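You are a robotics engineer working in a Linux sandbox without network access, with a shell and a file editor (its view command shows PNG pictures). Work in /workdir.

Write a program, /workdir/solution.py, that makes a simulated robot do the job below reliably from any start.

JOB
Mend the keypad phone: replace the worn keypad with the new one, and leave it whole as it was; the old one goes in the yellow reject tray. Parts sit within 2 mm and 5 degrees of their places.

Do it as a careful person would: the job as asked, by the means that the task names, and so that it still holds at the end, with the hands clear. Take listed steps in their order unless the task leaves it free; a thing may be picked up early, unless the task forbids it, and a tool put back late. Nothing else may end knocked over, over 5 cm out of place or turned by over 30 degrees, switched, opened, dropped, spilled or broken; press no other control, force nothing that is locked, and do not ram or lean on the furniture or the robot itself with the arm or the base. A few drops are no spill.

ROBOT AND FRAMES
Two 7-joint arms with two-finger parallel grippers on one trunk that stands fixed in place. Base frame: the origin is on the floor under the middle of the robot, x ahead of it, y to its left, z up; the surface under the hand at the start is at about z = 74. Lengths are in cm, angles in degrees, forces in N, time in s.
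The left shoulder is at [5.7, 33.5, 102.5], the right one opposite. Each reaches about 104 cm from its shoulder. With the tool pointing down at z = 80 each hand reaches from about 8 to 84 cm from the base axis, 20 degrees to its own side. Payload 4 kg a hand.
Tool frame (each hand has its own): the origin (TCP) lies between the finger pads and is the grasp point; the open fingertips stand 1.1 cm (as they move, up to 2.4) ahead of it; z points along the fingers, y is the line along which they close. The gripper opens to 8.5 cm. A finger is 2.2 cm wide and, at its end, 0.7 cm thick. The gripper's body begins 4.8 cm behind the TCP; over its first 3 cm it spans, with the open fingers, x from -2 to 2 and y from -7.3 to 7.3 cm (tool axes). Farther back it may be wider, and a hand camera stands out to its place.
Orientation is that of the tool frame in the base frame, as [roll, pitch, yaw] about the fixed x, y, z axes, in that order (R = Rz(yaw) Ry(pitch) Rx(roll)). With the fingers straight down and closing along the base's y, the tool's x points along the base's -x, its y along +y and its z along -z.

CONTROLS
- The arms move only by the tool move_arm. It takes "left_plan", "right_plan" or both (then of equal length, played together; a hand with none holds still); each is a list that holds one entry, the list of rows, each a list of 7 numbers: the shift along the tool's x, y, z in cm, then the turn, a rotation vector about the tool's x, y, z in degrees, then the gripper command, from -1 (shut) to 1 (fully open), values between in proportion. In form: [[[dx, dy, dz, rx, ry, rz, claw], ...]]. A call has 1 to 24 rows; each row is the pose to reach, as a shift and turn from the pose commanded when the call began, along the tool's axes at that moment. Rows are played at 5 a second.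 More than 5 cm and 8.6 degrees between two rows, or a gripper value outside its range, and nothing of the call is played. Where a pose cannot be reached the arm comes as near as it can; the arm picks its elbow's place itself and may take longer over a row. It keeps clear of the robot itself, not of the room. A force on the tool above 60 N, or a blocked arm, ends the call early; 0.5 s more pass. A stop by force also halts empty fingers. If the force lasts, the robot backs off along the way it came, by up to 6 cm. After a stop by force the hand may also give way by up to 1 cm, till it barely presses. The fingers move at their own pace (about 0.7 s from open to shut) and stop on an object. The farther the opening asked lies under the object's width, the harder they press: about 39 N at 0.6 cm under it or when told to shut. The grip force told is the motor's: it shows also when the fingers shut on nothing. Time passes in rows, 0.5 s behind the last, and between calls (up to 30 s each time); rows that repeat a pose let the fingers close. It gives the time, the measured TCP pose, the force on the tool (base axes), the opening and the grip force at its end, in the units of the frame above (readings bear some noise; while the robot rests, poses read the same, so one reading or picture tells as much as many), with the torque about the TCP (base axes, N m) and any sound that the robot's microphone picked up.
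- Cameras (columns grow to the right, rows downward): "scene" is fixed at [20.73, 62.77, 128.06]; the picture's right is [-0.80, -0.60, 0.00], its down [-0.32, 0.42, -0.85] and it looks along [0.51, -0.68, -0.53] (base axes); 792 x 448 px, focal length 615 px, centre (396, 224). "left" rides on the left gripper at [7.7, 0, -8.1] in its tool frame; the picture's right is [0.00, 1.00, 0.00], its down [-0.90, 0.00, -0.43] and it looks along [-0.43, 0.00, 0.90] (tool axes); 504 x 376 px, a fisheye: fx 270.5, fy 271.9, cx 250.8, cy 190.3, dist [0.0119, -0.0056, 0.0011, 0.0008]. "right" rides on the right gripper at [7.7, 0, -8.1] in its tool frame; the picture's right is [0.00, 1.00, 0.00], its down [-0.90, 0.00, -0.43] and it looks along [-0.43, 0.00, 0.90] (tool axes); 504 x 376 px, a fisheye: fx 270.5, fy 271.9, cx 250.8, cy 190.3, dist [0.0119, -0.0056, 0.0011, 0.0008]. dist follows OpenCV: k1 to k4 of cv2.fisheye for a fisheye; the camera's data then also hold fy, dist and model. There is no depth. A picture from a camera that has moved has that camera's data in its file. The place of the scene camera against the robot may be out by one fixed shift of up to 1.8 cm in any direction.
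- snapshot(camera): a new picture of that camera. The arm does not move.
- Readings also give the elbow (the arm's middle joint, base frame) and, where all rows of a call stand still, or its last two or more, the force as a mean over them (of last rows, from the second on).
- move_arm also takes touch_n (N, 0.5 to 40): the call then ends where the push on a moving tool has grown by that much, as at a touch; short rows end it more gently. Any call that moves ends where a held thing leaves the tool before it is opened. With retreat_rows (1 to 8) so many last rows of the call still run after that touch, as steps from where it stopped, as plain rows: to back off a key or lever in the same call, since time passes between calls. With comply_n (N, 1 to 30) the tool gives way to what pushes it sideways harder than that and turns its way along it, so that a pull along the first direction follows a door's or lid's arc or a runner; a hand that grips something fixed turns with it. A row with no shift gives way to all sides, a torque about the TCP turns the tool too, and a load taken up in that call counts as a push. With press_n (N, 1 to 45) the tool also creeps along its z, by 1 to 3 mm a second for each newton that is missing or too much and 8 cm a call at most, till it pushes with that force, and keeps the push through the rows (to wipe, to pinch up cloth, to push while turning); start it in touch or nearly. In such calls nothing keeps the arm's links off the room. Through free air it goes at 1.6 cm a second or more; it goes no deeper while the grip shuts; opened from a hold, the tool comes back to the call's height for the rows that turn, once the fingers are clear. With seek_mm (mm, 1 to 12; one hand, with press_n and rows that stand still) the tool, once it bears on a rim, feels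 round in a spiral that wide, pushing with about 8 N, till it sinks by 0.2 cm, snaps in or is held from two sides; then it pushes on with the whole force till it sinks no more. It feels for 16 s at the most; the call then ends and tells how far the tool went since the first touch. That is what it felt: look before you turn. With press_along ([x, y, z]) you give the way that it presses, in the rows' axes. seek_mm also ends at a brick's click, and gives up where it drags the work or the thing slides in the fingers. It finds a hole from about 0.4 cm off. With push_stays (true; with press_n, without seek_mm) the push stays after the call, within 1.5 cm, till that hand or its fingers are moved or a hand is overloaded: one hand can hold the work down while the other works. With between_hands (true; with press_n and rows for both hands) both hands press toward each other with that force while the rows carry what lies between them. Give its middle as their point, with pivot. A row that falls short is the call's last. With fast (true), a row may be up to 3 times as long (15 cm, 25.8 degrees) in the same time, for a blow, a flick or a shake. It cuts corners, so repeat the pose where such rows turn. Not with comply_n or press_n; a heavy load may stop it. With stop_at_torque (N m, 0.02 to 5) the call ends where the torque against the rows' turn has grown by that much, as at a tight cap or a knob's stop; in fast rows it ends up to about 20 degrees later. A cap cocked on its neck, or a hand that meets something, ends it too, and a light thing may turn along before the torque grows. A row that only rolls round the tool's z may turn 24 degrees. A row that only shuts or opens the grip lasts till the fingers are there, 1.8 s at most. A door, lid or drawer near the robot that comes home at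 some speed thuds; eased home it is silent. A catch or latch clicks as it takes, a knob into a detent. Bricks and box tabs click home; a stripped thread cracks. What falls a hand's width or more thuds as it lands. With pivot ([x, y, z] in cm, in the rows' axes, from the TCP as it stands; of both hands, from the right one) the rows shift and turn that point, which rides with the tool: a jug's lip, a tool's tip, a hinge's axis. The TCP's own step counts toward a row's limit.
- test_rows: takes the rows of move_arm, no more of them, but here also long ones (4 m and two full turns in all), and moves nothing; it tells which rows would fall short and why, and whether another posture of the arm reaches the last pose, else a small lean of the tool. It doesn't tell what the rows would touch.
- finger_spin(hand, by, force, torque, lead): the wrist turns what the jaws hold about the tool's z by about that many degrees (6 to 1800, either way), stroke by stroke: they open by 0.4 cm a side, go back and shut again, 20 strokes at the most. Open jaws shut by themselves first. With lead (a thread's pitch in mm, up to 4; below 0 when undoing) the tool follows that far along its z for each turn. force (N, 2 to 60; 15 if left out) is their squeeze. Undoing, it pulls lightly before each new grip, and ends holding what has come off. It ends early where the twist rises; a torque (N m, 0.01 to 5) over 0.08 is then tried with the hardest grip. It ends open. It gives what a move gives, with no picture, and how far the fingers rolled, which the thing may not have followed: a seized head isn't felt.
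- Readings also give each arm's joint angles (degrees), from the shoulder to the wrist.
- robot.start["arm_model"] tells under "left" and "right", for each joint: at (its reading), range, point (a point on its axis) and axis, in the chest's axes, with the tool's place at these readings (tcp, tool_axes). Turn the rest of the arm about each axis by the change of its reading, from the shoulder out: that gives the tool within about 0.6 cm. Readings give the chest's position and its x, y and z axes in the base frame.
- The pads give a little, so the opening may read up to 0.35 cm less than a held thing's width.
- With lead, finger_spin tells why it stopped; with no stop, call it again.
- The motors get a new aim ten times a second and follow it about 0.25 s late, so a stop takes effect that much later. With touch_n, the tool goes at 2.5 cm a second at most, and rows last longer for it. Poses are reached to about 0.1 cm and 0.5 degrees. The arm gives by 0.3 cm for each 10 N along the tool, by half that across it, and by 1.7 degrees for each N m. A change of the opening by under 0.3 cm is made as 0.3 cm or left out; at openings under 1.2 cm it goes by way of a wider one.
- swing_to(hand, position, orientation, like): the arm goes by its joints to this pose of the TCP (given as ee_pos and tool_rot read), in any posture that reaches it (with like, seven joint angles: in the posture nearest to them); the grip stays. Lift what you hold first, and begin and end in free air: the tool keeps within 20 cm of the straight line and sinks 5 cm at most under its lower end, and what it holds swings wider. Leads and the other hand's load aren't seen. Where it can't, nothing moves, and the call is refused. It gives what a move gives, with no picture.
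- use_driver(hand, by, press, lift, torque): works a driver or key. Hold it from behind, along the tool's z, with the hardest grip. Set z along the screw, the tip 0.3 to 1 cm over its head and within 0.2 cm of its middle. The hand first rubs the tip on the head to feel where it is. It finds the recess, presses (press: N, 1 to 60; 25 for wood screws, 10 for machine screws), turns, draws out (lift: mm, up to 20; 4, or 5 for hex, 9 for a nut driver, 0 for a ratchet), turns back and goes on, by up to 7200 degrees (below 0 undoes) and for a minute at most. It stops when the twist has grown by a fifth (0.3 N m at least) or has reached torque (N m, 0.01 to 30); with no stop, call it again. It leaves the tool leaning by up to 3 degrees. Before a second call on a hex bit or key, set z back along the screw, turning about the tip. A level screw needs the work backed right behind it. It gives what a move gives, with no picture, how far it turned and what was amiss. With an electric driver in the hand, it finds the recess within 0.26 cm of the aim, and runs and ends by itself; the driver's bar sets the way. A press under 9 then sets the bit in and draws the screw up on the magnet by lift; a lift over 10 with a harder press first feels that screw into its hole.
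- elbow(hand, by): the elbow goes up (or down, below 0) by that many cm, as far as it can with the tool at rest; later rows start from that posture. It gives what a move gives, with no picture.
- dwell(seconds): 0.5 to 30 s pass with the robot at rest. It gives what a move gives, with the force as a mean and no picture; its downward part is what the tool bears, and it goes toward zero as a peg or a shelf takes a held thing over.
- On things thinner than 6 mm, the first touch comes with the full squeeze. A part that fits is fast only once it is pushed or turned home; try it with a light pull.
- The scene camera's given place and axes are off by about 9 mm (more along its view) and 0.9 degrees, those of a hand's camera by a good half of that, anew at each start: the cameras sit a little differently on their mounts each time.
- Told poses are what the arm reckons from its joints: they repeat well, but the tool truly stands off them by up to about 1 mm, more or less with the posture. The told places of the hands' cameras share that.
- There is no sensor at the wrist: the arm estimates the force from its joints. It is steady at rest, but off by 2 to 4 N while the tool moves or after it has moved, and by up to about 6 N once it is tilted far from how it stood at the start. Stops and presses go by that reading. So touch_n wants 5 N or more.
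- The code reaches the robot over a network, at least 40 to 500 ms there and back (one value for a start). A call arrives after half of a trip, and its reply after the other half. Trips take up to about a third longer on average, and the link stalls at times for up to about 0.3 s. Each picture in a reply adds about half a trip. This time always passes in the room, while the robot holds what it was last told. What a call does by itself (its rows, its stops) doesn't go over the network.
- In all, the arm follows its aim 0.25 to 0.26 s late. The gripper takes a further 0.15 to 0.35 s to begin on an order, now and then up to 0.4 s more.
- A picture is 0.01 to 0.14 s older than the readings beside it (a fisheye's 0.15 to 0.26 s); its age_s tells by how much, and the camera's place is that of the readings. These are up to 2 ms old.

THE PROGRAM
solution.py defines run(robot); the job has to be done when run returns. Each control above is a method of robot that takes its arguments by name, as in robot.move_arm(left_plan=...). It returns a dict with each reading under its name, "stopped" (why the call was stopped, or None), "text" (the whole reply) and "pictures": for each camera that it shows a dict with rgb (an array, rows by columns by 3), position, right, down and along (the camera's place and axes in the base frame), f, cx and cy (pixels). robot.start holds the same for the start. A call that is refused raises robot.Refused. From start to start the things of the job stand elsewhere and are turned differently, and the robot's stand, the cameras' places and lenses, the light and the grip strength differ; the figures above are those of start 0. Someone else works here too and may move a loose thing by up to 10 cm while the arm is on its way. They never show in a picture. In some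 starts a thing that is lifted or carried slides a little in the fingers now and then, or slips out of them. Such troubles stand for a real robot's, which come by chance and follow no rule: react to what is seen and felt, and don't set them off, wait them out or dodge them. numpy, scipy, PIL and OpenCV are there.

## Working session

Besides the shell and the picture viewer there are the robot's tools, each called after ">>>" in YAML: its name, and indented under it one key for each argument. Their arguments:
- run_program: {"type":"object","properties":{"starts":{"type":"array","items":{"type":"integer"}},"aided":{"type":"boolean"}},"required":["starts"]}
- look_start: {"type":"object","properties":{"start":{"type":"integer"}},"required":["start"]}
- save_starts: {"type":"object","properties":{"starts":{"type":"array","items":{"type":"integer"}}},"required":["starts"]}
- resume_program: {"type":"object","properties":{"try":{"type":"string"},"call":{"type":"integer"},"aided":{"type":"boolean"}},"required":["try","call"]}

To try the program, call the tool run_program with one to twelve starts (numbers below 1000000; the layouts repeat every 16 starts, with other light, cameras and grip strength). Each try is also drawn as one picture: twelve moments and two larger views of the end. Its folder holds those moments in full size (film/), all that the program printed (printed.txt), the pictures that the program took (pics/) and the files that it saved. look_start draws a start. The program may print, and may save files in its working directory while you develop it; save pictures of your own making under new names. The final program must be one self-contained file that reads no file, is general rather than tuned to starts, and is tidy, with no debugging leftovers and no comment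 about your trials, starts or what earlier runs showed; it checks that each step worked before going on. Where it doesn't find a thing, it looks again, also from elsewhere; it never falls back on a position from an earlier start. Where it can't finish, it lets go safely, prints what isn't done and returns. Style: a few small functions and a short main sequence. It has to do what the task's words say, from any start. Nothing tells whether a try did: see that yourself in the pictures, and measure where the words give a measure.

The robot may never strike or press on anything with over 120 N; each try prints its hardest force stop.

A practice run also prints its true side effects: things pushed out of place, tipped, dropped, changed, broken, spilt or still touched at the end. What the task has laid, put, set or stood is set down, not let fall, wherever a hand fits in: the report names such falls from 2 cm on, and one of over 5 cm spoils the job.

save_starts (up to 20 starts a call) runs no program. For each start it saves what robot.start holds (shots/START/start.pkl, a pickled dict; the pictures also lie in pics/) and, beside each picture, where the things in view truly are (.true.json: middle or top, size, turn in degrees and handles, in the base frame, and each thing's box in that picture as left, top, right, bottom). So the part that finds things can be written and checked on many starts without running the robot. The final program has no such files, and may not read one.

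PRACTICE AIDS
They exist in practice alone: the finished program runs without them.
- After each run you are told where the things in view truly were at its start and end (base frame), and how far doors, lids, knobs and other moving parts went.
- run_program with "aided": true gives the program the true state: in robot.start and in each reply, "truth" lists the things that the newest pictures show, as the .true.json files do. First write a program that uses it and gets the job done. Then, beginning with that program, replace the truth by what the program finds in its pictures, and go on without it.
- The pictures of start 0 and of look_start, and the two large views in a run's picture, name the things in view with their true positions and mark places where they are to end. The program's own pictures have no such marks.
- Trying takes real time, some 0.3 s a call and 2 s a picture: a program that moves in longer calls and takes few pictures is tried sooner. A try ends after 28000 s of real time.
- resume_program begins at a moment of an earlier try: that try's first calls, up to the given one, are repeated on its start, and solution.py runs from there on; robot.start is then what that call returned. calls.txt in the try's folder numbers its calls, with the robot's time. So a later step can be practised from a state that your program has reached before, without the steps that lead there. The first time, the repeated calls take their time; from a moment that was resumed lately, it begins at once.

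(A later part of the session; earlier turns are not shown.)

```bash
cd /workdir; ls; ls dev; wc -l dev/core.py; sed -n 1,380p dev/core.py
```

```text
dev
pics
runs
shots
solution.py
start0
v
aided1.py
aided2.py
base.py
base2.py
build.sh
bundle.pkl
bundle.py
core.py
core_v22.py
cshow.py
data.py
drop.py
dsum.py
e1.py
e2.py
e3.py
e4.py
e5.py
e6.py
e7.py
ed.py
ev1.py
ev2.py
ev3.py
ev4.py
ev5.py
ev5_0.pkl
ev5_1.pkl
ev5b.py
ev6.py
ev7.py
ev7_0.pkl
ev7_1.pkl
ev7b.py
mont.py
pv.py
show.py
side.py
sum.py
vis.py
wrap.py
750 dev/core.py
"""Replaces the keypad of a phone that lies face down in a vice.

Things are found by fitting edge models of them to the pictures of a hand camera.
Lengths are in cm, angles in degrees, and poses are 4 x 4 matrices. A thing's own frame
has its origin in its middle, x towards the phone's camera end and z up.
"""
from contextlib import suppress
from itertools import product

import cv2
import numpy as np
from numpy.linalg import inv, norm
from scipy.spatial.transform import Rotation


class Setback(Exception):
    """A step went wrong and has to be begun again."""


class Stuck(Exception):
    """The job cannot be finished."""


# ---------------------------------------------------------------- geometry

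UP = np.array([0., 0., 1.])


def rot(vector):
    return Rotation.from_rotvec(vector, degrees=True).as_matrix()


def rotvec(T):
    return Rotation.from_matrix(T[:3, :3]).as_rotvec(degrees=True)


def pose(position, rotation=np.eye(3)):
    T = np.eye(4)
    T[:3, :3], T[:3, 3] = rotation, position
    return T


def nudged(T, step):
    """T shifted by step[:3] and turned by step[3:], in its own axes."""
    return T @ pose(step[:3], rot(step[3:]))


def raised(T, height):
    return pose(height * UP) @ T


def apply(T, points):
    return points @ T[:3, :3].T + T[:3, 3]


def unit(vector):
    return vector / (norm(vector, axis=-1, keepdims=True) + 1e-9)


def angle(a, b):
    return np.degrees(np.arccos(np.clip(unit(a) @ unit(b), -1, 1)))


def heading(direction):
    return np.degrees(np.arctan2(direction[1], direction[0]))


def levelled(T):
    return pose(T[:3, 3], rot(heading(T[:, 0]) * UP))


def pointing(towards, lean=(0, 0, 0)):
    """The tool pointing down with its camera on the side of a heading, then leaned by a rotation vector."""
    return rot(lean) @ rot(towards * UP) @ np.diag([1, -1, -1])


def solve(residuals, damping, scale):
    """Robust Gauss-Newton: the parameters, from zero, that make the residuals small."""
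    x = np.zeros(len(damping))
    for _ in range(3):
        r = residuals(x)
        slope = np.stack([residuals(x + 1e-3 * e) - r for e in np.eye(len(x))], 1) / 1e-3
        weighted = slope.T / (1 + (r / scale) ** 2)
        x = x - np.linalg.solve(weighted @ slope + np.diag(damping), weighted @ r + damping * x)
    return x


# ---------------------------------------------------------------- the things

CELL = .15  # size of a pixel in flattened pictures
BLACK, WHITE, GREY, SLATE = (.1, .1, .12), (.9, .9, .9), (.6, .6, .63), (.45, .45, .48)
RED, MAROON, GREEN, BLUE = (.7, .12, .1), (.3, .05, .05), (.12, .5, .27), (.25, .4, .8)
GOLD, YELLOW, BROWN, MINT = (.8, .65, .15), (.85, .65, .15), (.65, .5, .23), (.5, .95, .55)


def grid(half, cell, split=1):
    counts = (2 * np.round(np.divide(half, cell * split)).astype(int) + 1) * split
    return np.stack(np.meshgrid(*[(np.arange(n) - (n - 1) / 2) * cell for n in counts]), -1)


def slopes(image):
    """Strength of the edges across and down an image, from 0 to 1."""
    image = cv2.GaussianBlur(np.sqrt(np.maximum(image, 0)), (0, 0), .7)
    return np.dstack([np.tanh(2.5 * cv2.sqrt(cv2.transform(cv2.Sobel(image, -1, *way) ** 2, np.ones((1, 3)))))
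                      for way in ((1, 0), (0, 1))])


def rim(kind, a, b):
    """Points round a disc or box of these half sizes, and the outward normals there."""
    if kind == 'disc':
        t = np.linspace(0, 2 * np.pi, max(8, int(15 * (a + b))), endpoint=False)
        normals = np.c_[np.cos(t), np.sin(t)]
        return normals * (a, b), normals
    u, v = [np.linspace(-1, 1, 2 * max(2, int(7 * h)) + 1)[1::2] * max(.9 * h - .05, h / 2) for h in (a, b)]
    points = [np.c_[u, 0 * u + b], np.c_[u, 0 * u - b], np.c_[0 * v + a, v], np.c_[0 * v - a, v]]
    return np.vstack(points), np.repeat([(0, 1), (0, -1), (1, 0), (-1, 0)], [len(p) for p in points], 0)


class Thing:
    """What a thing looks like from above, and how it is held and seated.

    shapes: rows of (kind, x, y, half x, half y, z, wall height, colour), the body first;
            the edges of a 'patch' are not measured
    seat:   where its middle belongs, in the vice's frame
    depth:  how far below its middle the fingertips may reach while it is seated
    tint:   how far its colour may seem off, as an angle
    ground: a colour that stands for its surroundings, if its outline is to be told by colour
    soft:   whether the grip squeezes it visibly
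    """

    def __init__(self, name, height, shapes, seat=(0, 0, 0), depth=0., tint=28, ground=np.nan, soft=False):
        self.name, self.shapes, self.seat = name, shapes, pose(seat)
        self.depth, self.tint, self.ground, self.soft = depth, tint, ground, soft
        self.half, self.top, self.colour = np.array(shapes[0][3:5]), shapes[0][5], np.array(shapes[0][7])
        self.corners = np.array(list(product((1, -1), repeat=3))) * [*self.half, height / 2]
        edges = np.vstack([self.edges_of(k) for k, shape in enumerate(shapes) if shape[0] != 'patch'])
        self.points, self.normals, self.contrast, self.wall, self.owner = np.hsplit(edges, [3, 6, 9, 10])
        drawing = np.nan_to_num(self.paint(grid(self.half + .45, CELL / 3, 3)), nan=.35).astype(np.float32)
        self.template = slopes(cv2.resize(drawing, None, fx=1 / 3, fy=1 / 3, interpolation=cv2.INTER_AREA))
        self.mean_colour = np.nanmean(self.paint(grid(self.half, .1)), (0, 1))

    def paint(self, xy):
        """The colours at these points."""
        colours = np.full((*xy.shape[:-1], 3), self.ground)
        for kind, x, y, a, b, _, _, colour in self.shapes:
            offset = np.abs(xy - (x, y)) / (a, b)
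            colours[(norm(offset, axis=-1) if kind == 'disc' else offset.max(-1)) <= 1] = colour
        return colours

    def edges_of(self, index):
        kind, x, y, a, b, z, wall, colour = self.shapes[index]
        points, normals = rim(kind, a, b)
        points, one = points + (x, y), np.ones(len(points))
        inner, outer = self.paint(points - .03 * normals), self.paint(points + .03 * normals)
        rows = np.c_[points, z * one, normals, 0 * one, unit(outer - inner), wall * one, index * one]
        return rows[np.all(inner == colour, 1) & np.any(inner != outer, 1)]

    def outline(self, eye):
        """The edge points as seen from a place: the foot of each wall that faces it, else the top."""
        facing = np.sum((eye - self.points) * self.normals, 1, keepdims=True) > 0
        return self.points - facing * self.wall * UP

    def bottom(self, T):
        return apply(T, self.corners)[:, 2].min()


def keypad(name, colour):
    keys = [('disc', -1.81 + .747 * i, y, .157, .157, .4, 0, BLACK) for i in range(4) for y in (-1.138, 0, 1.138)]
    ring = [('disc', 1.53, 0, .565, .636, .4, 0, BLACK), ('disc', 1.53, 0, .413, .486, .4, 0, colour)]
    return Thing(name, .8, [('box', 0, 0, 2.3, 2, .39, .35, colour), *ring, *keys],
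                 seat=(-2.875, 0, -.81), depth=.14, tint=11, soft=True)


NEW_KEYPAD, WORN_KEYPAD = keypad('new keypad', WHITE), keypad('worn keypad', BROWN)
SHELL = Thing('back shell', 1.6, depth=.6, shapes=[
    ('box', 0, 0, 5.575, 2.394, .73, 1.6, RED),
    ('box', 4.475, -1.1, .575, .55, .805, 0, BLACK), ('disc', 4.475, -1.1, .24, .24, .805, 0, BLUE),
    *[('box', 2.161 + .3235 * i, .393, .07, .605, .8, 0, MAROON) for i in range(5)]])
BATTERY = Thing('battery', .55, seat=(-1.4, 0, .28), depth=.33, shapes=[
    ('box', 0, 0, 2.65, 1.7, .265, .54, GREY), ('box', 2.385, 0, .265, 1.71, .275, 0, BLACK),
    *[('box', 2.415, y, .176, .164, .275, 0, GOLD) for y in (-.508, 0, .508)],
    ('patch', -.85, .85, 1.3, .17, .275, 0, SLATE), ('patch', -.4, .15, 1.7, .12, .275, 0, SLATE)])
BOARD = Thing('circuit board', .8, depth=.47, shapes=[
    ('box', 0, 0, 5.2, 2, 0, .33, GREEN), ('box', -1.695, 0, 1.314, 1.215, 0, 0, GREY),
    ('patch', 2.9, .4, .8, .8, .3, 0, WHITE), ('disc', 2.895, .4, .678, .678, .34, 0, BLACK),
    ('box', 4.49, -.995, .4, .4, .375, .34, BLACK),
    ('patch', 1.35, 0, .12, 1.9, .2, 0, BLACK), ('patch', -4.2, 0, .12, 1.9, .2, 0, BLACK)])
TRAY = Thing('reject tray', 2.2, [('box', 0, 0, 4.49, 4.01, .83, 1.58, YELLOW)], tint=14, ground=MINT)
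VICE = Thing('vice', 1.6, [  # its origin is the middle of the phone that it holds
    ('box', 0, 0, 7.97, 3.97, -1.336, 1.35, GREY),
    *[('box', x, 0, 1.21, 3.217, -.894, .31, BLACK) for x in (5.2, -5.2)],
    ('patch', 0, 0, 5.55, 2.45, -.8, 0, BLACK)])
FIXTURES = TRAY, VICE  # they stand upright and look the same from both ends

BENCH = np.array([60., 0., 74.])  # the work surface in front of the robot
LEVELS = (.6, 2.2, 3.8)           # heights above it at which things are sought
CLEAR = BENCH[2] + 4.7            # nothing on it stands higher than this


# ---------------------------------------------------------------- seeing

FREE = np.full(6, .01)                        # the damping of a fit's three shifts and three turns
FLAT = np.array([.01, .01, .01, 1e4, 1e4, .01])
STANDING = np.array([.01, .01, 1e6, 1e6, 1e6, .01])
FULL_TURN, HALF_TURN = range(0, 360, 6), range(-90, 90, 6)


class View:
    """A picture of a hand's fisheye camera."""

    def __init__(self, picture, tool, mount, opening):
        self.lens, self.tool, self.mount, self.opening = picture, tool, mount, opening
        self.image = picture['rgb'].astype(np.float32) / 255

    def project(self, points, T):
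        lens, ahead = self.lens, apply(inv(self.tool @ self.mount) @ T, points)
        off_axis = np.arctan2(norm(ahead[..., :2], axis=-1, keepdims=True), ahead[..., 2:])
        radius = off_axis * np.polyval([*lens['dist'][::-1], 1], off_axis ** 2)
        return unit(ahead[..., :2]) * radius * (lens['f'], lens['fy']) + (lens['cx'], lens['cy'])

    def sample(self, pixels):
        return cv2.remap(self.image, pixels.astype(np.float32), None, cv2.INTER_CUBIC, borderMode=cv2.BORDER_REPLICATE)

    def flatten(self, T, half):
        """The xy plane of T as if seen straight from above."""
        xy = grid(half, CELL / 2, 2)
        image = self.sample(self.project(np.dstack([xy, 0 * xy[..., 0]]), T))
        return cv2.resize(image, None, fx=.5, fy=.5, interpolation=cv2.INTER_AREA)

    def edges(self, thing, T, reach):
        """The picture's edges within so many pixels of the thing's: its points, their pixels, normals and numbers."""
        points = thing.outline((inv(T) @ self.tool @ self.mount)[:3, 3])
        pixels = self.project(points, T)
        along = unit(self.project(points + .01 * np.cross(UP, thing.normals), T) - pixels)
        across, steps = along[:, ::-1] * (-1, 1), np.arange(-reach - 1, reach + 1.01, .25)
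        lines = pixels[:, None] + steps[:, None] * across[:, None]
        profile = sum(self.sample(lines + k * along[:, None]) for k in (-1, 0, 1)) / 3
        change, steps = profile[:, 6:] - profile[:, :-6], steps[4:-4]
        expected = np.einsum('ijk,ik->ij', change, thing.contrast)
        strength = np.where(np.isnan(expected), norm(change, axis=2), expected)
        before, here, after = strength[:, :-2], strength[:, 1:-1], strength[:, 2:]
        peaks = (here >= before) * (here > after) * here * np.exp(-(steps / reach) ** 2)
        best = np.arange(len(points)), peaks.argmax(1)
        offset = steps[best[1]] + (before - after)[best] / np.minimum((before - 2 * here + after)[best], -1e-6) / 8
        x, y, _ = np.abs(apply(inv(self.tool) @ T, points)).T
        good = ((x > 1.45) | (np.abs(y - self.opening / 2) > .2)) & (peaks[best] > 0)
        good &= np.all((pixels > 3) & (pixels < np.array(self.image.shape[1::-1]) - 4), 1)
        good &= here[best] > .015 + .06 * profile.mean((1, 2))
        return points[good], (pixels + offset[:, None] * across)[good], across[good], np.flatnonzero(good)

    def misfit(self, edges, T):
        points, pixels, normals, _ = edges
        return np.sum((self.project(points, T) - pixels) * normals, 1)


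def refine(view, thing, T, reaches, damping):
    """Pulls a pose onto the picture's edges. Returns the share of the thing's edges that then agree, and the pose."""
    for reach in reaches:
        edges = view.edges(thing, T, reach)
        T = nudged(T, solve(lambda x: view.misfit(edges, nudged(T, x)), damping, reach / 5))
    agrees = np.zeros(len(thing.points))
    agrees[edges[3]] = np.abs(view.misfit(edges, T)) < .7
    by_shape = np.mean([agrees[thing.owner[:, 0] == k].mean() for k in np.unique(thing.owner)])
    return (by_shape + agrees.mean()) / 2, T


def matches(view, thing, plane, radius, turns):
    """For each turn in a plane, how well the thing's template matches at best, and the pose there."""
    image = view.flatten(plane @ pose(thing.top * UP), [radius + norm(thing.half) + 1] * 2)
    size, margin = np.array(thing.template.shape[1::-1]), int(radius / CELL)
    for turn in turns:
        R = rot(turn * UP)[:2, :2]
        warp = np.c_[R, (len(image) - 1) / 2 - R @ (size // 2 + margin)]
        turned = cv2.warpAffine(image, warp, size + 2 * margin, flags=cv2.INTER_LINEAR | cv2.WARP_INVERSE_MAP)
        colour = cv2.blur(turned, size - 8)[size[1] // 2:-(size[1] // 2), size[0] // 2:-(size[0] // 2)]
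        likeness = cv2.matchTemplate(slopes(turned), thing.template, cv2.TM_CCOEFF_NORMED)
        _, score, _, at = cv2.minMaxLoc(likeness - angle(colour, thing.mean_colour) / 80)
        yield score, nudged(plane, [*R @ np.subtract(at, margin) * CELL, 0, 0, 0, turn])


def colour_error(view, thing, T):
    xy = grid(thing.half - .3, .2)
    seen = view.sample(view.project(np.dstack([xy, 0 * xy[..., 0] + thing.top]), T))
    return angle(np.median(seen[np.all(thing.paint(xy) == thing.colour, -1)], 0) + .01, thing.colour)


def best_matches(view, thing, planes, radius, turns):
    found = [match for plane in planes for match in matches(view, thing, plane, radius, turns)]
    return [T for _, T in sorted(found, key=lambda match: -match[0])[:6]]


def confirm(view, thing, guesses, least):
    """The best fit from these guesses, or None. A fit tilts only where the edges clearly call for it."""
    fits = []
    for guess in guesses:
        fits.append(refine(view, thing, guess, (12, 8, 5, 3, 2, 2), STANDING if thing is VICE else FLAT))
        if thing not in FIXTURES:
            share, tilted = refine(view, thing, fits[-1][1], (5, 3, 2, 2), FREE)
            fits.append((share - .04, tilted))
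    fits = [(share, T) for share, T in fits
            if share > least and -1 < thing.bottom(T) - BENCH[2] < 7 and colour_error(view, thing, T) < thing.tint]
    return max(fits, key=lambda fit: fit[0])[1] if fits else None


def find(view, thing, near, radius):
    """The pose of a thing that lies, or else leans, within a radius of a pose; None if it is not seen."""
    heights = [near[2, 3]] if thing is VICE else BENCH[2] + np.array(LEVELS)
    planes = [raised(levelled(near), z - near[2, 3]) for z in heights]
    guesses = best_matches(view, thing, planes, radius, HALF_TURN if thing in FIXTURES else FULL_TURN)
    if thing in FIXTURES:
        return confirm(view, thing, [near, *guesses], .6)
    found = confirm(view, thing, [near, *guesses], .84)
    if found is not None:
        return found
    tilts = [rot(turn * UP) @ rot([tilt, 0, 0]) for tilt in (22, 50) for turn in range(0, 360, 45)]
    planes = [pose(T[:3, 3], R) for T in (planes[1], *guesses[:2]) for R in tilts]
    return confirm(view, thing, [near, *guesses, *best_matches(view, thing, planes, 3.5, FULL_TURN)], .6)


def track(view, thing, T):
    """The pose of a thing that is expected close to T; None if it is not there."""
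    return confirm(view, thing, [T, *best_matches(view, thing, [T], 2, range(-15, 16, 5))[:2]], .45)


# ---------------------------------------------------------------- moving

OPEN = 8.5     # the gripper's widest opening
REACH = 72.8   # from the shoulder to the wrist
WRIST = 31     # from the wrist to the TCP


def fingertips(opening):
    """How far the fingertips stand ahead of the TCP; they swing forward as they close."""
    return np.sqrt(5.749 ** 2 - (opening / 2 - .55) ** 2) - 3.3


class Hand:
    """An arm with its camera.

    seen: where it last saw each thing
    blocked: where the fingertips were when a grip failed
    snapped: whether the phone has been heard to snap shut
    part, hold, span: what it holds, that part's pose in the tool frame, and its width between the fingers
    """

    def __init__(self, robot, side):
        self.robot, self.side, self.sign, self.reply = robot, side, 1 if side == 'left' else -1, robot.start
        self.shoulder = np.add(robot.start['chest position'], robot.start['arm_model'][side]['point'][1])
        camera = robot.start['pictures'][side]
        axes = np.transpose([camera['right'], camera['down'], camera['along']])
        self.mount = inv(self.pose) @ pose(camera['position'], axes)
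        self.opening, self.seen, self.blocked, self.snapped = OPEN, {}, [], False
        self.part = self.hold = self.span = None

    @property
    def pose(self):
        rotation = Rotation.from_euler('xyz', self.reply[self.side + '_tool_rot'], degrees=True)
        return pose(self.reply[self.side + '_ee_pos'], rotation.as_matrix())

    @property
    def width(self):
        return self.reply[self.side + '_gripper_width']

    def stretch(self, T):
        return norm(T[:3, 3] - WRIST * T[:3, 2] - self.shoulder)

    def wound(self, towards):
        """A heading as the wrist has to wind to it, so that no turn passes its stop."""
        return (towards + 30 * self.sign + 180) % 360 - 180 - 30 * self.sign

    def can_face(self, towards):
        return -190 < self.sign * self.wound(towards) < 125

    def attitude(self, T):
        """The heading and lean that make up the orientation of T."""
        lean = unit(np.cross(T[:3, 2], UP)) * angle(T[:3, 2], -UP)
        return np.array([self.wound(heading(rot(-lean) @ T[:3, 0])), *lean])

    def over(self, point, towards, ahead=0.):
        """A tool pose with a point so far ahead of the TCP, leaning outwards no more than the reach demands."""
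```

```bash
cd /workdir; sed -n 381,800p dev/core.py
```

```text
        axis = unit(np.cross(point - self.shoulder, UP))
        poses = [pose(point, pointing(towards, lean * axis)) @ pose(-ahead * UP) for lean in range(0, 52, 2)]
        return next((T for T in poses if self.stretch(raised(T, 4)) < REACH), poses[-1])

    def play(self, poses, **options):
        steps = [inv(self.pose) @ T for T in poses]
        rows = [[*step[:3, 3].tolist(), *rotvec(step).tolist(), 2 * self.opening / OPEN - 1] for step in steps]
        self.reply = self.robot.move_arm(**{self.side + '_plan': [rows]}, **options)
        self.snapped |= 'snap' in self.reply['text']
        if self.part and ('left the tool' in (self.reply['stopped'] or '') or self.width < self.opening + .3):
            part, self.part = self.part, None
            self.seen[part] = levelled(self.pose @ self.hold)
            raise Setback(f'the {part.name} slipped out')
        if self.reply['stopped'] and not options:
            raise Setback(self.reply['stopped'])

    def move(self, goal, step=3., **options):
        """Goes straight to a pose."""
        a, b = [np.r_[T[:3, 3], self.attitude(T)] for T in (self.pose, goal)]
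        count = int(max(norm((b - a)[:3]) / step, (abs(b - a)[3] + norm((b - a)[4:])) / 8)) + 1
        way = [pose(p[:3], pointing(p[3], p[4:])) for p in np.linspace(a, b, count + 1)[1:]]
        for first in range(0, count, 22):
            rows = way[first:first + 22]
            self.play(rows + rows[-1:], **options)
            if self.reply['stopped']:
                break

    def cleared(self, T):
        """T, raised where need be so that the fingers and their load pass over everything."""
        lowest = self.part.bottom(T @ self.hold) if self.part else T[2, 3] - 3.5
        return raised(T, max(0, CLEAR - lowest))

    def travel(self, goal):
        """Rises clear, then goes to a pose, or as near above it as is clear."""
        for T in (self.cleared(self.pose), self.cleared(goal)):
            if np.abs(T - self.pose).max() > .05:
                self.move(T)

    def touch_down(self, goal, start=.7):
        """Sinks gently onto a pose from so far above it. Returns how far above it something was touched."""
        self.move(raised(goal, start), step=.4, touch_n=8)
        if not self.reply['stopped']:
            self.move(raised(goal, -.3), step=.08, touch_n=6)
        return self.pose[2, 3] - goal[2, 3]

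    def grip(self, opening):
        self.opening = opening
        self.play([self.pose] * 3)

    def release(self):
        part, self.part = self.part, None
        self.seen[part] = levelled(self.pose @ self.hold)
        self.grip(self.width + .8)

    def look(self):
        picture, mount = self.robot.snapshot(camera=self.side)['pictures'][self.side], self.mount
        return View(picture, self.pose, mount, self.width)

    def look_from(self, point, towards):
        self.opening = OPEN
        self.travel(self.over(point, towards if self.can_face(towards) else towards + 180))
        return self.look()

    def go_home(self):
        """Out of the way at its own side, with the elbow up and the wrist unwound."""
        home = [42, 42 * self.sign, 102]
        try:
            self.reply = self.robot.swing_to(hand=self.side, position=home, orientation=[180, 0, 180],
                                             like=[-10, 30, -45, 80, 20, 80, 145])
        except self.robot.Refused:
            self.travel(pose(home, pointing(180)))


# ---------------------------------------------------------------- finding things

LOOKOUTS = ((-4, 0, 180), (-4, 14, 180), (-4, -14, 180), (-18, 0, 180), (-6, 6, -90), (-6, -6, 90))  # x, y, heading


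def search(hand, thing, near, lookouts=LOOKOUTS):
    """Looks for a thing from high above, from one place after another."""
    for x, y, towards in lookouts:
        middle = pose([x, y, 0]) @ near
        found = find(hand.look_from(np.r_[middle[:2, 3], BENCH[2] + 21], towards), thing, middle, 22)
        if found is not None:
            return found
    raise Stuck(f'the {thing.name} is nowhere to be seen')


def locate(hand, thing):
    """Measures a thing from close by, after searching for it if it is not where it was last seen."""
    for attempt, turn in enumerate((0, 0, 180, 30, 90, -30, 0, 150)):
        guess = hand.seen[thing]
        view = hand.look_from(guess[:3, 3] + 5 * UP, heading(guess[:, 0]) + turn)
        found = find(view, thing, guess, 10)
        if found is not None and norm((found - guess)[:3, 3]) < 3:
            hand.seen[thing] = found
            return found
        if found is None:
            found = search(hand, thing, guess, np.roll(LOOKOUTS, -attempt, 0))
        hand.seen[thing] = found
    raise Stuck(f'the {thing.name} cannot be made out from close by')


def touch_phone(hand, phone):
    """Sets the shut fingertips on the back of the phone, and returns their height there."""
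    hand.opening = 0
    tool = hand.over(phone[:3, 3] + SHELL.corners[0, 2] * UP, heading(phone[:, 0]), fingertips(0))
    hand.travel(tool)
    hand.touch_down(raised(tool, -1), start=2.5)
    if not hand.reply['stopped']:
        raise Stuck('the phone is not felt where it is seen')
    return apply(hand.pose, np.array([[x, 0, fingertips(0) - .05] for x in (1.1, -1.1)]))[:, 2].min()


def calibrate(hand):
    """Finds the phone, and the camera's true place on the hand, from views all round and one touch."""
    phone = levelled(locate(hand, SHELL))
    sightings = []
    for towards in hand.sign * np.linspace(-165, 105, 6):
        view = hand.look_from(phone[:3, 3] + rot(-towards * UP) @ (3, 0, 6), towards)
        found = track(view, SHELL, phone)
        if found is not None:
            sightings.append((view, view.edges(SHELL, found, 2)))
    if len(sightings) < 3:
        raise Stuck('the phone cannot be made out from all sides')
    views = [view for view, _ in sightings]

    def misfits(x):
        for view in views:
            view.mount = nudged(hand.mount, x[:6])
        return np.concatenate([view.misfit(edges, nudged(phone, x[6:])) for view, edges in sightings])

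    phone = levelled(phone)
    phone[2, 3] = touch_phone(hand, phone) - SHELL.corners[0, 2]
    for scale, reach in ((100, 4), (1, 3), (.6, 2), (.4, 2)):
        x = solve(misfits, np.r_[np.ones(6), .01, .01, 1e8, 1e8, 1e8, .01], scale)
        misfits(x)
        hand.mount, phone = views[0].mount, nudged(phone, x[6:])
        sightings = [(view, view.edges(thing, phone, reach)) for view in views for thing in (SHELL, VICE)]
    hand.seen.update({thing: phone @ thing.seat for thing in (VICE, SHELL, BATTERY, BOARD, WORN_KEYPAD)})


# ---------------------------------------------------------------- handling parts

GRIPS = ((0, 0), (180, 0), (90, 0), (270, 0), (0, .6), (0, -.6), (180, .6), (180, -.6))  # turn, shift along the part
SPOTS = ((-15, 16), (-15, -16), (-15, 0), (-27, 8), (-27, -8), (-15, 27), (-27, 22))     # from the phone


def seat_of(hand, part):
    return hand.seen[VICE] @ part.seat


def suits_seat(hand, part, hold, slack=0.):
    """Whether a part held like this can be brought onto its seat."""
    tool = seat_of(hand, part) @ inv(hold)
    return (abs(hold[1, 1]) > .99 and angle(tool[:3, 2], -UP) < 11 + 5 * slack
            and hand.stretch(raised(tool, 3)) < REACH + slack)


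def grasps(hand, part, goal):
    """The ways to take a part where it was last seen, as (cost, tool pose, width)."""
    place = hand.seen[part]
    for rank, (turn, shift) in enumerate(GRIPS):
        width = 2 * part.half[0 if turn % 180 else 1]
        frame = nudged(place, [shift * part.half[0], 0, 0, 0, 0, turn])
        forward = unit(np.cross(frame[:3, 1], UP))
        if width > OPEN - 2 or not hand.can_face(heading(forward)):
            continue
        upright = np.c_[forward, -frame[:3, 1], np.cross(frame[:3, 1], forward)]
        failures = sum(norm((T - frame)[:2, 3]) < .7 and abs(T[:3, 1] @ frame[:3, 1]) > .95 for T in hand.blocked)
        for lean in range(-40, 41, 2):
            tips = frame[:3, 3] + (min(.15, abs(lean) / 52) - part.depth) * UP
            tool = pose(tips, upright @ rot([0, lean, 0])) @ pose(-fingertips(width) * UP)
            if hand.stretch(raised(tool, 4)) < REACH:
                unsuited = goal is VICE and not suits_seat(hand, part, inv(tool) @ place)
                awkward = angle(tool[:3, 2], -UP) + 100 * tool[2, 1] ** 2
                yield awkward + 3 * rank + 20 * unsuited + 60 * failures, tool, width


def pick(hand, part, goal):
    """Lifts a part by the best grip that has not failed yet."""
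    options = sorted(grasps(hand, part, goal), key=lambda option: option[0])
    if not options:
        raise Stuck(f'the {part.name} is out of reach')
    _, tool, width = options[0]
    hand.opening = width + .5
    hand.travel(tool @ pose(-2 * UP))
    hand.move(tool @ pose(-1.2 * UP), step=.5, touch_n=8)
    if not hand.reply['stopped']:
        hand.move(tool, step=.3, touch_n=8)
    if hand.pose[2, 3] - tool[2, 3] < .35:
        hand.grip(width - 1)
        if abs(hand.width - width) < .4:
            hand.part, hand.hold, hand.span = part, inv(hand.pose) @ hand.seen[part], width
            hand.hold[1, 3] = 0
            return hand.move(raised(hand.pose, 1.2), step=.3)
        hand.grip(max(width, hand.width) + .5)
    hand.blocked.append(tool @ pose(fingertips(width) * UP))
    raise Setback(f'the fingers did not get hold of the {part.name}')


def check_hold(hand):
    """Measures how the part lies in the fingers now. Returns whether it could be made out."""
    view = hand.look()
    if hand.part.soft:
        view.mount = np.diag([1, 1 / (hand.width / hand.span + .004), 1, 1]) @ view.mount
    found = track(view, hand.part, hand.pose @ hand.hold)
    if found is not None:
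        hand.hold = inv(hand.pose) @ found
    return found is not None


def put_down(hand, point, towards):
    """Lowers the held part onto a point, as level as the reach allows. Returns whether it got down there."""
    def tool():
        level = hand.over(point, towards)
        if angle(level[:3, 2], -UP) < 1:
            level = level @ pose([0, 0, 0], rot([0, np.clip(np.degrees(np.arcsin(hand.hold[0, 2])), -20, 20), 0]))
        part = level @ hand.hold
        return pose(point - [*part[:2, 3], hand.part.bottom(part)]) @ level

    hand.travel(tool())
    check_hold(hand)
    return hand.touch_down(tool()) < .4


def carry_out(hand, side):
    """Takes the held part off one side of the vice, end first: were it to fall there sideways, it would roll over."""
    vice = hand.seen[VICE]
    towards = heading(vice[:, 0]) + 90 - heading(hand.hold[:, 0] * (1, -1, 1, 1))
    towards += 0 if hand.can_face(towards) else 180
    x, y, z = (inv(vice) @ hand.pose)[:3, 3]
    hand.travel(hand.over(hand.pose[:3, 3], towards))
    if abs(y) < 3 and abs(x) < 6:
        hand.travel(hand.over(apply(vice, np.array([x, 8.5 * side, z])), towards))
    return towards


def set_aside(hand):
    """Parks the held part on a free spot between the vice and the robot."""
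    vice = hand.seen[VICE]
    towards = carry_out(hand, -np.sign(vice[0, 1]))
    others = [T[:2, 3] for thing, T in hand.seen.items() if thing is not hand.part]
    for spot in vice[:2, 3] + np.array(SPOTS) * (1, hand.sign):
        if min(norm(others - spot, axis=1)) > 8.5 and put_down(hand, np.r_[spot, BENCH[2]], towards):
            return hand.release()
    raise Stuck(f'there is no room to put the {hand.part.name} down')


def discard(hand):
    """Lays the held part in the tray. Returns False if the tray is not where it was seen."""
    point = hand.seen[TRAY][:3, 3]
    outwards = unit((point - hand.shoulder) * (1, 1, 0))
    carry_out(hand, np.sign(apply(inv(hand.seen[VICE]), point)[1]))
    hand.travel(hand.over(point - 5 * outwards + 3 * UP, heading(outwards)))
    tray = track(hand.look(), TRAY, hand.seen[TRAY])
    if tray is None or not put_down(hand, tray[:3, 3] - .7 * UP, heading(outwards)):
        return False
    hand.release()
    return True


def insert(hand):
    """Sets the held part on its seat. Returns False if it is not held well for that."""
    part, seat = hand.part, seat_of(hand, hand.part)
    if not suits_seat(hand, part, hand.hold, .4):
        return False
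    hand.travel(pose((seat @ inv(hand.hold))[:3, 3], hand.pose[:3, :3]))
    hand.travel(seat @ inv(hand.hold))
    if not (check_hold(hand) and suits_seat(hand, part, hand.hold, .4)):
        return False
    tool = seat @ inv(hand.hold)
    hand.move(raised(tool, 1.5))
    if hand.touch_down(tool, start=.9) > .3:
        hand.play([hand.pose] * 3, press_n=8, seek_mm=2)
    hand.release()
    return True


def arrived(hand, part, goal, slack):
    """Whether a part, as last seen, is on its seat in the vice, in the tray, or (with no goal) aside."""
    place = hand.seen[part]
    if goal is VICE:
        error = inv(seat_of(hand, part)) @ place
        proud = (apply(error, part.corners) - part.corners)[:, 2].max()
        return proud < (.32 if part is SHELL else .16) + slack and norm(error[:2, 3]) < .2 + slack and norm(rotvec(error)) < 3
    if goal is TRAY:
        x, y, z = (inv(hand.seen[TRAY]) @ place)[:3, 3]
        return abs(x) < 3 and abs(y) < 2.5 and z < .6 and angle(place[:3, 2], UP) < 10
    clear_of_vice = abs((inv(hand.seen[VICE]) @ place)[1, 3]) > 11
    return clear_of_vice and part.bottom(place) < BENCH[2] + 1 and angle(place[:3, 2], UP) < 10


def let_go(hand):
    """Sets whatever is still held down where it is."""
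    if hand.part:
        hand.touch_down(raised(hand.pose, BENCH[2] - hand.part.bottom(hand.pose @ hand.hold)))
        hand.release()


def transfer(hand, part, goal):
    """Takes a part to its goal, over again until it is seen to be there."""
    for attempt in range(16):
        try:
            let_go(hand)
            if goal:
                locate(hand, goal)
            locate(hand, part)
            if arrived(hand, part, goal, .01 * attempt):
                return
            pick(hand, part, goal)
            if not (goal is VICE and insert(hand) or goal is TRAY and discard(hand)):
                set_aside(hand)
        except Setback as setback:
            print(f'Starting over: {setback}.')
    raise Stuck(f'the {part.name} does not get there')


def snap_shut(hand):
    """Presses on the back shell. Returns whether it was heard to snap home."""
    for force in (28, 40):
        touch_phone(hand, hand.seen[VICE])
        hand.play([hand.pose] * 8, press_n=force)
        if hand.snapped:
            break
    return hand.snapped


def prepare(left, right):
    """Finds the phone and returns the hand that is nearer to it, ready for the work."""
    right.go_home()
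    left.go_home()
    phone = search(left, SHELL, pose(BENCH))
    hand = left if phone[1, 3] > 0 else right
    if hand is right:
        left.go_home()
    hand.seen[SHELL] = phone
    calibrate(hand)
    for thing in (NEW_KEYPAD, TRAY):
        hand.seen[thing] = search(hand, thing, hand.seen[VICE])
    return hand


def withdraw(hand):
    with suppress(Setback, hand.robot.Refused):
        let_go(hand)
        hand.travel(raised(hand.pose, 8))


STEPS = [(SHELL, None), (BATTERY, None), (BOARD, None), (WORN_KEYPAD, TRAY),
         (NEW_KEYPAD, VICE), (BOARD, VICE), (BATTERY, VICE), (SHELL, VICE)]


def run(robot):
    hands, step = (Hand(robot, 'left'), Hand(robot, 'right')), 0
    try:
        hand = prepare(*hands)
        for _ in range(3):
            for step, (part, goal) in enumerate(STEPS):
                transfer(hand, part, goal)
            if snap_shut(hand):
                transfer(hand, WORN_KEYPAD, TRAY)
                print('The phone is mended.')
                return
        raise Stuck('the back shell does not snap home')
    except (Stuck, Setback, robot.Refused) as reason:
        print(f'Stopped: {reason}. Not put in place:', ', '.join(part.name for part, goal in STEPS[step:] if goal))
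    finally:
        for hand in hands:
            withdraw(hand)
```

```bash
cd /workdir; cat dev/build.sh; echo ------; cat dev/wrap.py; echo ------; cat dev/drop.py; echo -----; cat dev/sum.py; echo ----; cat dev/dsum.py; echo ----; cat dev/ed.py 2>/dev/null || cat ed.py
```

```text
#!/bin/bash
# build.sh [extra files...]  -> dev solution.py
cd /workdir/dev && cat core.py wrap.py "$@" > ../solution.py
------


# ================================================================ DEVELOPMENT WRAPPER (not part of the final program)
import builtins, pickle, time, traceback
np.set_printoptions(precision=2, suppress=True, linewidth=220)
_log = open('log.txt', 'w'); _S = dict(t=0, truth={}, calls=0, pics=[], stage='', hand=None)
_NAMES = {'battery': 'slim battery', 'reject tray': 'yellow reject tray', 'vice': 'phone vice'}
def log(*a): builtins.print('%6.1f #%d' % (_S['t'], _S['calls']), *a, file=_log, flush=True)
def print(*a): log('PRINT', *a); builtins.print(*a)
class _Proxy:
    def __init__(s, r): s.r, s.start, s.Refused, s.j = r, r.start, r.Refused, {}
    def __getattr__(s, name):
        def call(**kw):
            if name == 'move_arm' and 'FAULT' in globals(): kw = FAULT(s, kw) or kw
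            r = getattr(s.r, name)(**kw); _S['calls'] += 1; _S['t'] = r.get('t', _S['t'])
            if 'truth' in r and name == 'snapshot': _S['truth'] = {t['name']: t for t in r['truth']}
            ex = [l for l in r['text'].split('\n') if any(k in l for k in ('heard', 'reach', 'left the tool', 'short', 'seek', 'first touch'))]
            if ex and name != 'snapshot': log('   !!', ex)
            if r.get('stopped') and 'touch_n' not in kw: log('   !! stopped', r['stopped'])
            for side in ('left', 'right'):
                if side + '_joint angles' in r: s.j.setdefault(side, []).append(r[side + '_joint angles'])
            return r
        return call
def _truth(thing):
    t = _S['truth'].get(_NAMES.get(thing.name, thing.name))
    return t and '%s %s %s' % (t['centre'], t['yaw'], t['tilt'])
def _desc(T): return None if T is None else '%s yaw %.1f tilt %.1f' % (T[:3, 3], heading(T[:, 0]), angle(T[:3, 2], UP))
def _spy(owner, name, after):
    f = getattr(owner, name) if owner else globals()[name]
    def g(*a, **k):
        r = f(*a, **k); after(r, *a, **k); return r
    setattr(owner, name, g) if owner else globals().__setitem__(name, g)
_Q = []
_spy(None, 'refine', lambda r, *a: _Q.append(r))
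def _q(T):
    q = next((s for s, U in _Q if U is T), max([s for s, _ in _Q] or [0])); _Q.clear(); return 'q %.2f' % q
def _seen(kind):
    def after(r, view, thing, *a):
        log('  ', kind, thing.name, _desc(r), _q(r), '| true', _truth(thing), '| pic', len(_S['pics']) - 1)
        _S['pics'][-1]['jobs'].append((kind, thing.name, a, r, view.mount))
    return after
_spy(None, 'find', _seen('find')); _spy(None, 'track', _seen('track'))
_spy(Hand, 'look', lambda v, h: _S['pics'].append(dict(pic=v.lens, tool=v.tool, mount=v.mount, w=v.opening, truth=_S['truth'], t=_S['t'], jobs=[], side=h.side)))
_spy(Hand, 'touch_down', lambda r, h, goal, **k: log('   touch_down gap %.2f' % r, 'xy err', (h.pose - goal)[:2, 3], h.reply[h.side + '_ft_force'], 'lean %.0f' % angle(goal[:3, 2], -UP), 'stretch %.1f' % h.stretch(goal), 'stopped' if h.reply['stopped'] else 'free'))
_spy(Hand, 'release', lambda r, h: log('   release at', h.pose[:3, 3]))
_spy(None, 'calibrate', lambda r, h: log('calibrated', h.side, h.mount[:3, 3], h.mount[:3, 2], _desc(h.seen[VICE])))
_spy(None, 'pick', lambda r, h, p, g: log('PICK', p.name, 'w', h.width, 'hold', h.hold[:3, 3], rotvec(h.hold @ np.diag([1, -1, -1, 1])), 'stretch %.1f' % h.stretch(h.pose)))
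def _arr(r, h, p, g, *a):
    if g is VICE and norm((h.seen[p] - seat_of(h, p))[:3, 3]) < 2:
        e = inv(seat_of(h, p)) @ h.seen[p]; log('SEAT', p.name, r, e[:3, 3], rotvec(e))
    elif r: log('DONE', p.name)
_spy(None, 'arrived', _arr)
_ch = check_hold
def check_hold(h):
    a = h.hold; r = _ch(h); d = inv(a) @ h.hold; log('   hold', h.part.name, r, d[:3, 3], rotvec(d), 'w', h.width); return r
_ini = Hand.__init__
def _init(h, *a): _ini(h, *a); _S[h.side] = h
Hand.__init__ = _init
_run = run
def run(robot):
    p = _Proxy(robot); t0 = time.process_time()
    try: (MAIN if 'MAIN' in globals() else _run)(p)
    except Exception: log('EXC', traceback.format_exc())
    for side, j in p.j.items(): log('joints', side, np.min(j, 0), np.max(j, 0))
    log('END cpu %.0f pics %d' % (time.process_time() - t0, len(_S['pics'])))
    pickle.dump(_S['pics'], open('pics.pkl', 'wb'))
_spy(Hand, 'grip', lambda r, h, w: log('   grip', round(w, 2), '->', h.width, h.reply[h.side + '_finger_force'], h.reply[h.side + '_ft_force'], 'z %.2f' % h.pose[2, 3]))
------

import random, zlib
_R = {}
def FAULT(p, kw):
    side = 'left' if 'left_plan' in kw else 'right'; h = _S.get(side)
    if not _R:
        _R['r'] = random.Random(zlib.crc32(p.start['pictures']['scene']['rgb'].tobytes())); _R['n'] = {}
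    if not h or not h.part or len(kw) > 1: return
    R = _R['r']; rows = kw[side + '_plan'][0]; goal = np.array(rows[-1])
    if norm(goal[:2]) < 3: return
    fs = np.linspace(0, 1, 60); P = apply(h.pose, fs[:, None] * goal[:3])
    q = apply(inv(h.seen[VICE]), P); d = np.maximum(np.abs(q[:, 1]), np.abs(q[:, 0]) - 3.3)
    zone = (d > 2) & (d < 5.5); kind = 'in' if d[-1] < d[0] else 'out'
    if h.part is WORN_KEYPAD and not zone.any():
        t = np.abs(apply(inv(h.seen[TRAY]), P)[:, :2]).max(1); zone = (t > 2.5) & (t < 5.5); kind = 'tray'
    key = (h.part.name, kind); small = h.part not in (SHELL, BOARD)
    if not zone.any() or _R['n'].get(key, 0) >= (3 if small and kind != 'out' else 1): return
    _R['n'][key] = _R['n'].get(key, 0) + 1
    if not small and R.random() < .5: return
    op = 2 * (h.width + .5) / OPEN - 1; f = R.choice(fs[zone].tolist()); n = len(rows) - 1
    if R.random() < .5:
        m = max(1, int(np.ceil(f * n)))
        part = [[*(goal[:6] * f * (i + 1) / m).tolist(), rows[0][6]] for i in range(m)]
        part += [part[-1][:6] + [op]] * 3; how = 'rest'
    else:
        k = max(0, int(round(f * n + R.uniform(-1.5, 0))))
        part = [r if i < k else r[:6] + [op] for i, r in enumerate(rows)] + [rows[-1][:6] + [op]] * 2; how = 'move'
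    log('FAULT drop', h.part.name, kind, how)
    r = p.r.move_arm(**{side + '_plan': [part]}); h.reply = r
    pt, h.part = h.part, None; h.seen[pt] = levelled(h.pose @ h.hold); h.opening = h.width
    raise Setback('induced')
_pr = print
def print(*a):
    log('PRINT', *a)
    if 'over' not in a[0]: builtins.print(*a)
-----
import sys, re, glob
for d in sorted(glob.glob(f'/workdir/runs/{sys.argv[1]}*')):
    L = open(d + '/log.txt').read().split('\n'); print('==', d.split('/')[-1])
    last = ''
    for i, l in enumerate(L):
        if 'SEAT' in l:
            k = max([j for j in range(i) if 'touch_down' in L[j]] or [0]); s = [L[j].split('touch: ')[-1][:-2] for j in range(k, i) if 'first touch' in L[j]]
            print(l[:100], '|', re.sub(r'.*touch_down ', '', L[k])[:36], s or '', '|', L[i - 1].split('| true')[-1].split('|')[0])
        elif any(k in l for k in ('PRINT', 'EXC', 'None q', 'reach', 'short', 'END', 'Error', 'FAULT')) or 'calibrated' in l and '-v' in sys.argv: print(l[:170])
----
import sys, re, glob
# one line per drop: where it landed and how many tries the recovery took
for d in sorted(glob.glob(f'/workdir/runs/{sys.argv[1]}*')):
    L = open(d + '/log.txt').read().split('\n'); out = []
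    for i, l in enumerate(L):
        if 'FAULT' in l or 'slipped out' in l:
            name = re.search(r'(back shell|battery|circuit board|\w+ keypad)', l).group(1)
            j = next((k for k in range(i + 2, len(L)) if 'PICK' in L[k] or 'DONE' in L[k] or 'END' in L[k] or ('SEAT' in L[k] and 'True' in L[k])), len(L) - 1)
            seg = L[i:j + 1]; f = [s for s in seg if 'find ' + name in s]
            tr = f[0].split('| true')[1].split('|')[0].strip() if f else ''
            ev = ''.join('N' if 'None q' in s else 'b' if 'not get hold' in s else 'D' if 'DRAG' in s else '' for s in seg)
            out.append(f"{'' if 'FAULT' in l else '*'}{name.split()[0][:4]} {l[-4:] if 'FAULT' in l else ''} t{tr.split()[-1] if tr else '?'}{' ' + ev if ev else ''}")
        elif 'EXC' in l or 'Stopped' in l or 'mended' in l or 'reach' in l: out.append(l[12:70])
    print(d.split('/')[-1], '; '.join(out))
----
class Ed:
    def __init__(s, f='/workdir/dev/core.py'): s.f = f; s.s = open(f).read()
    def __call__(s, a, b):
        assert s.s.count(a) == 1, (s.s.count(a), a)
        s.s = s.s.replace(a, b); open(s.f, 'w').write(s.s)
    def between(s, a, b, new):
        i = s.s.index(a); j = s.s.index(b, i + 1) if b else len(s.s)
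        s.s = s.s[:i] + new + s.s[j:]; open(s.f, 'w').write(s.s)
rep = Ed()
```

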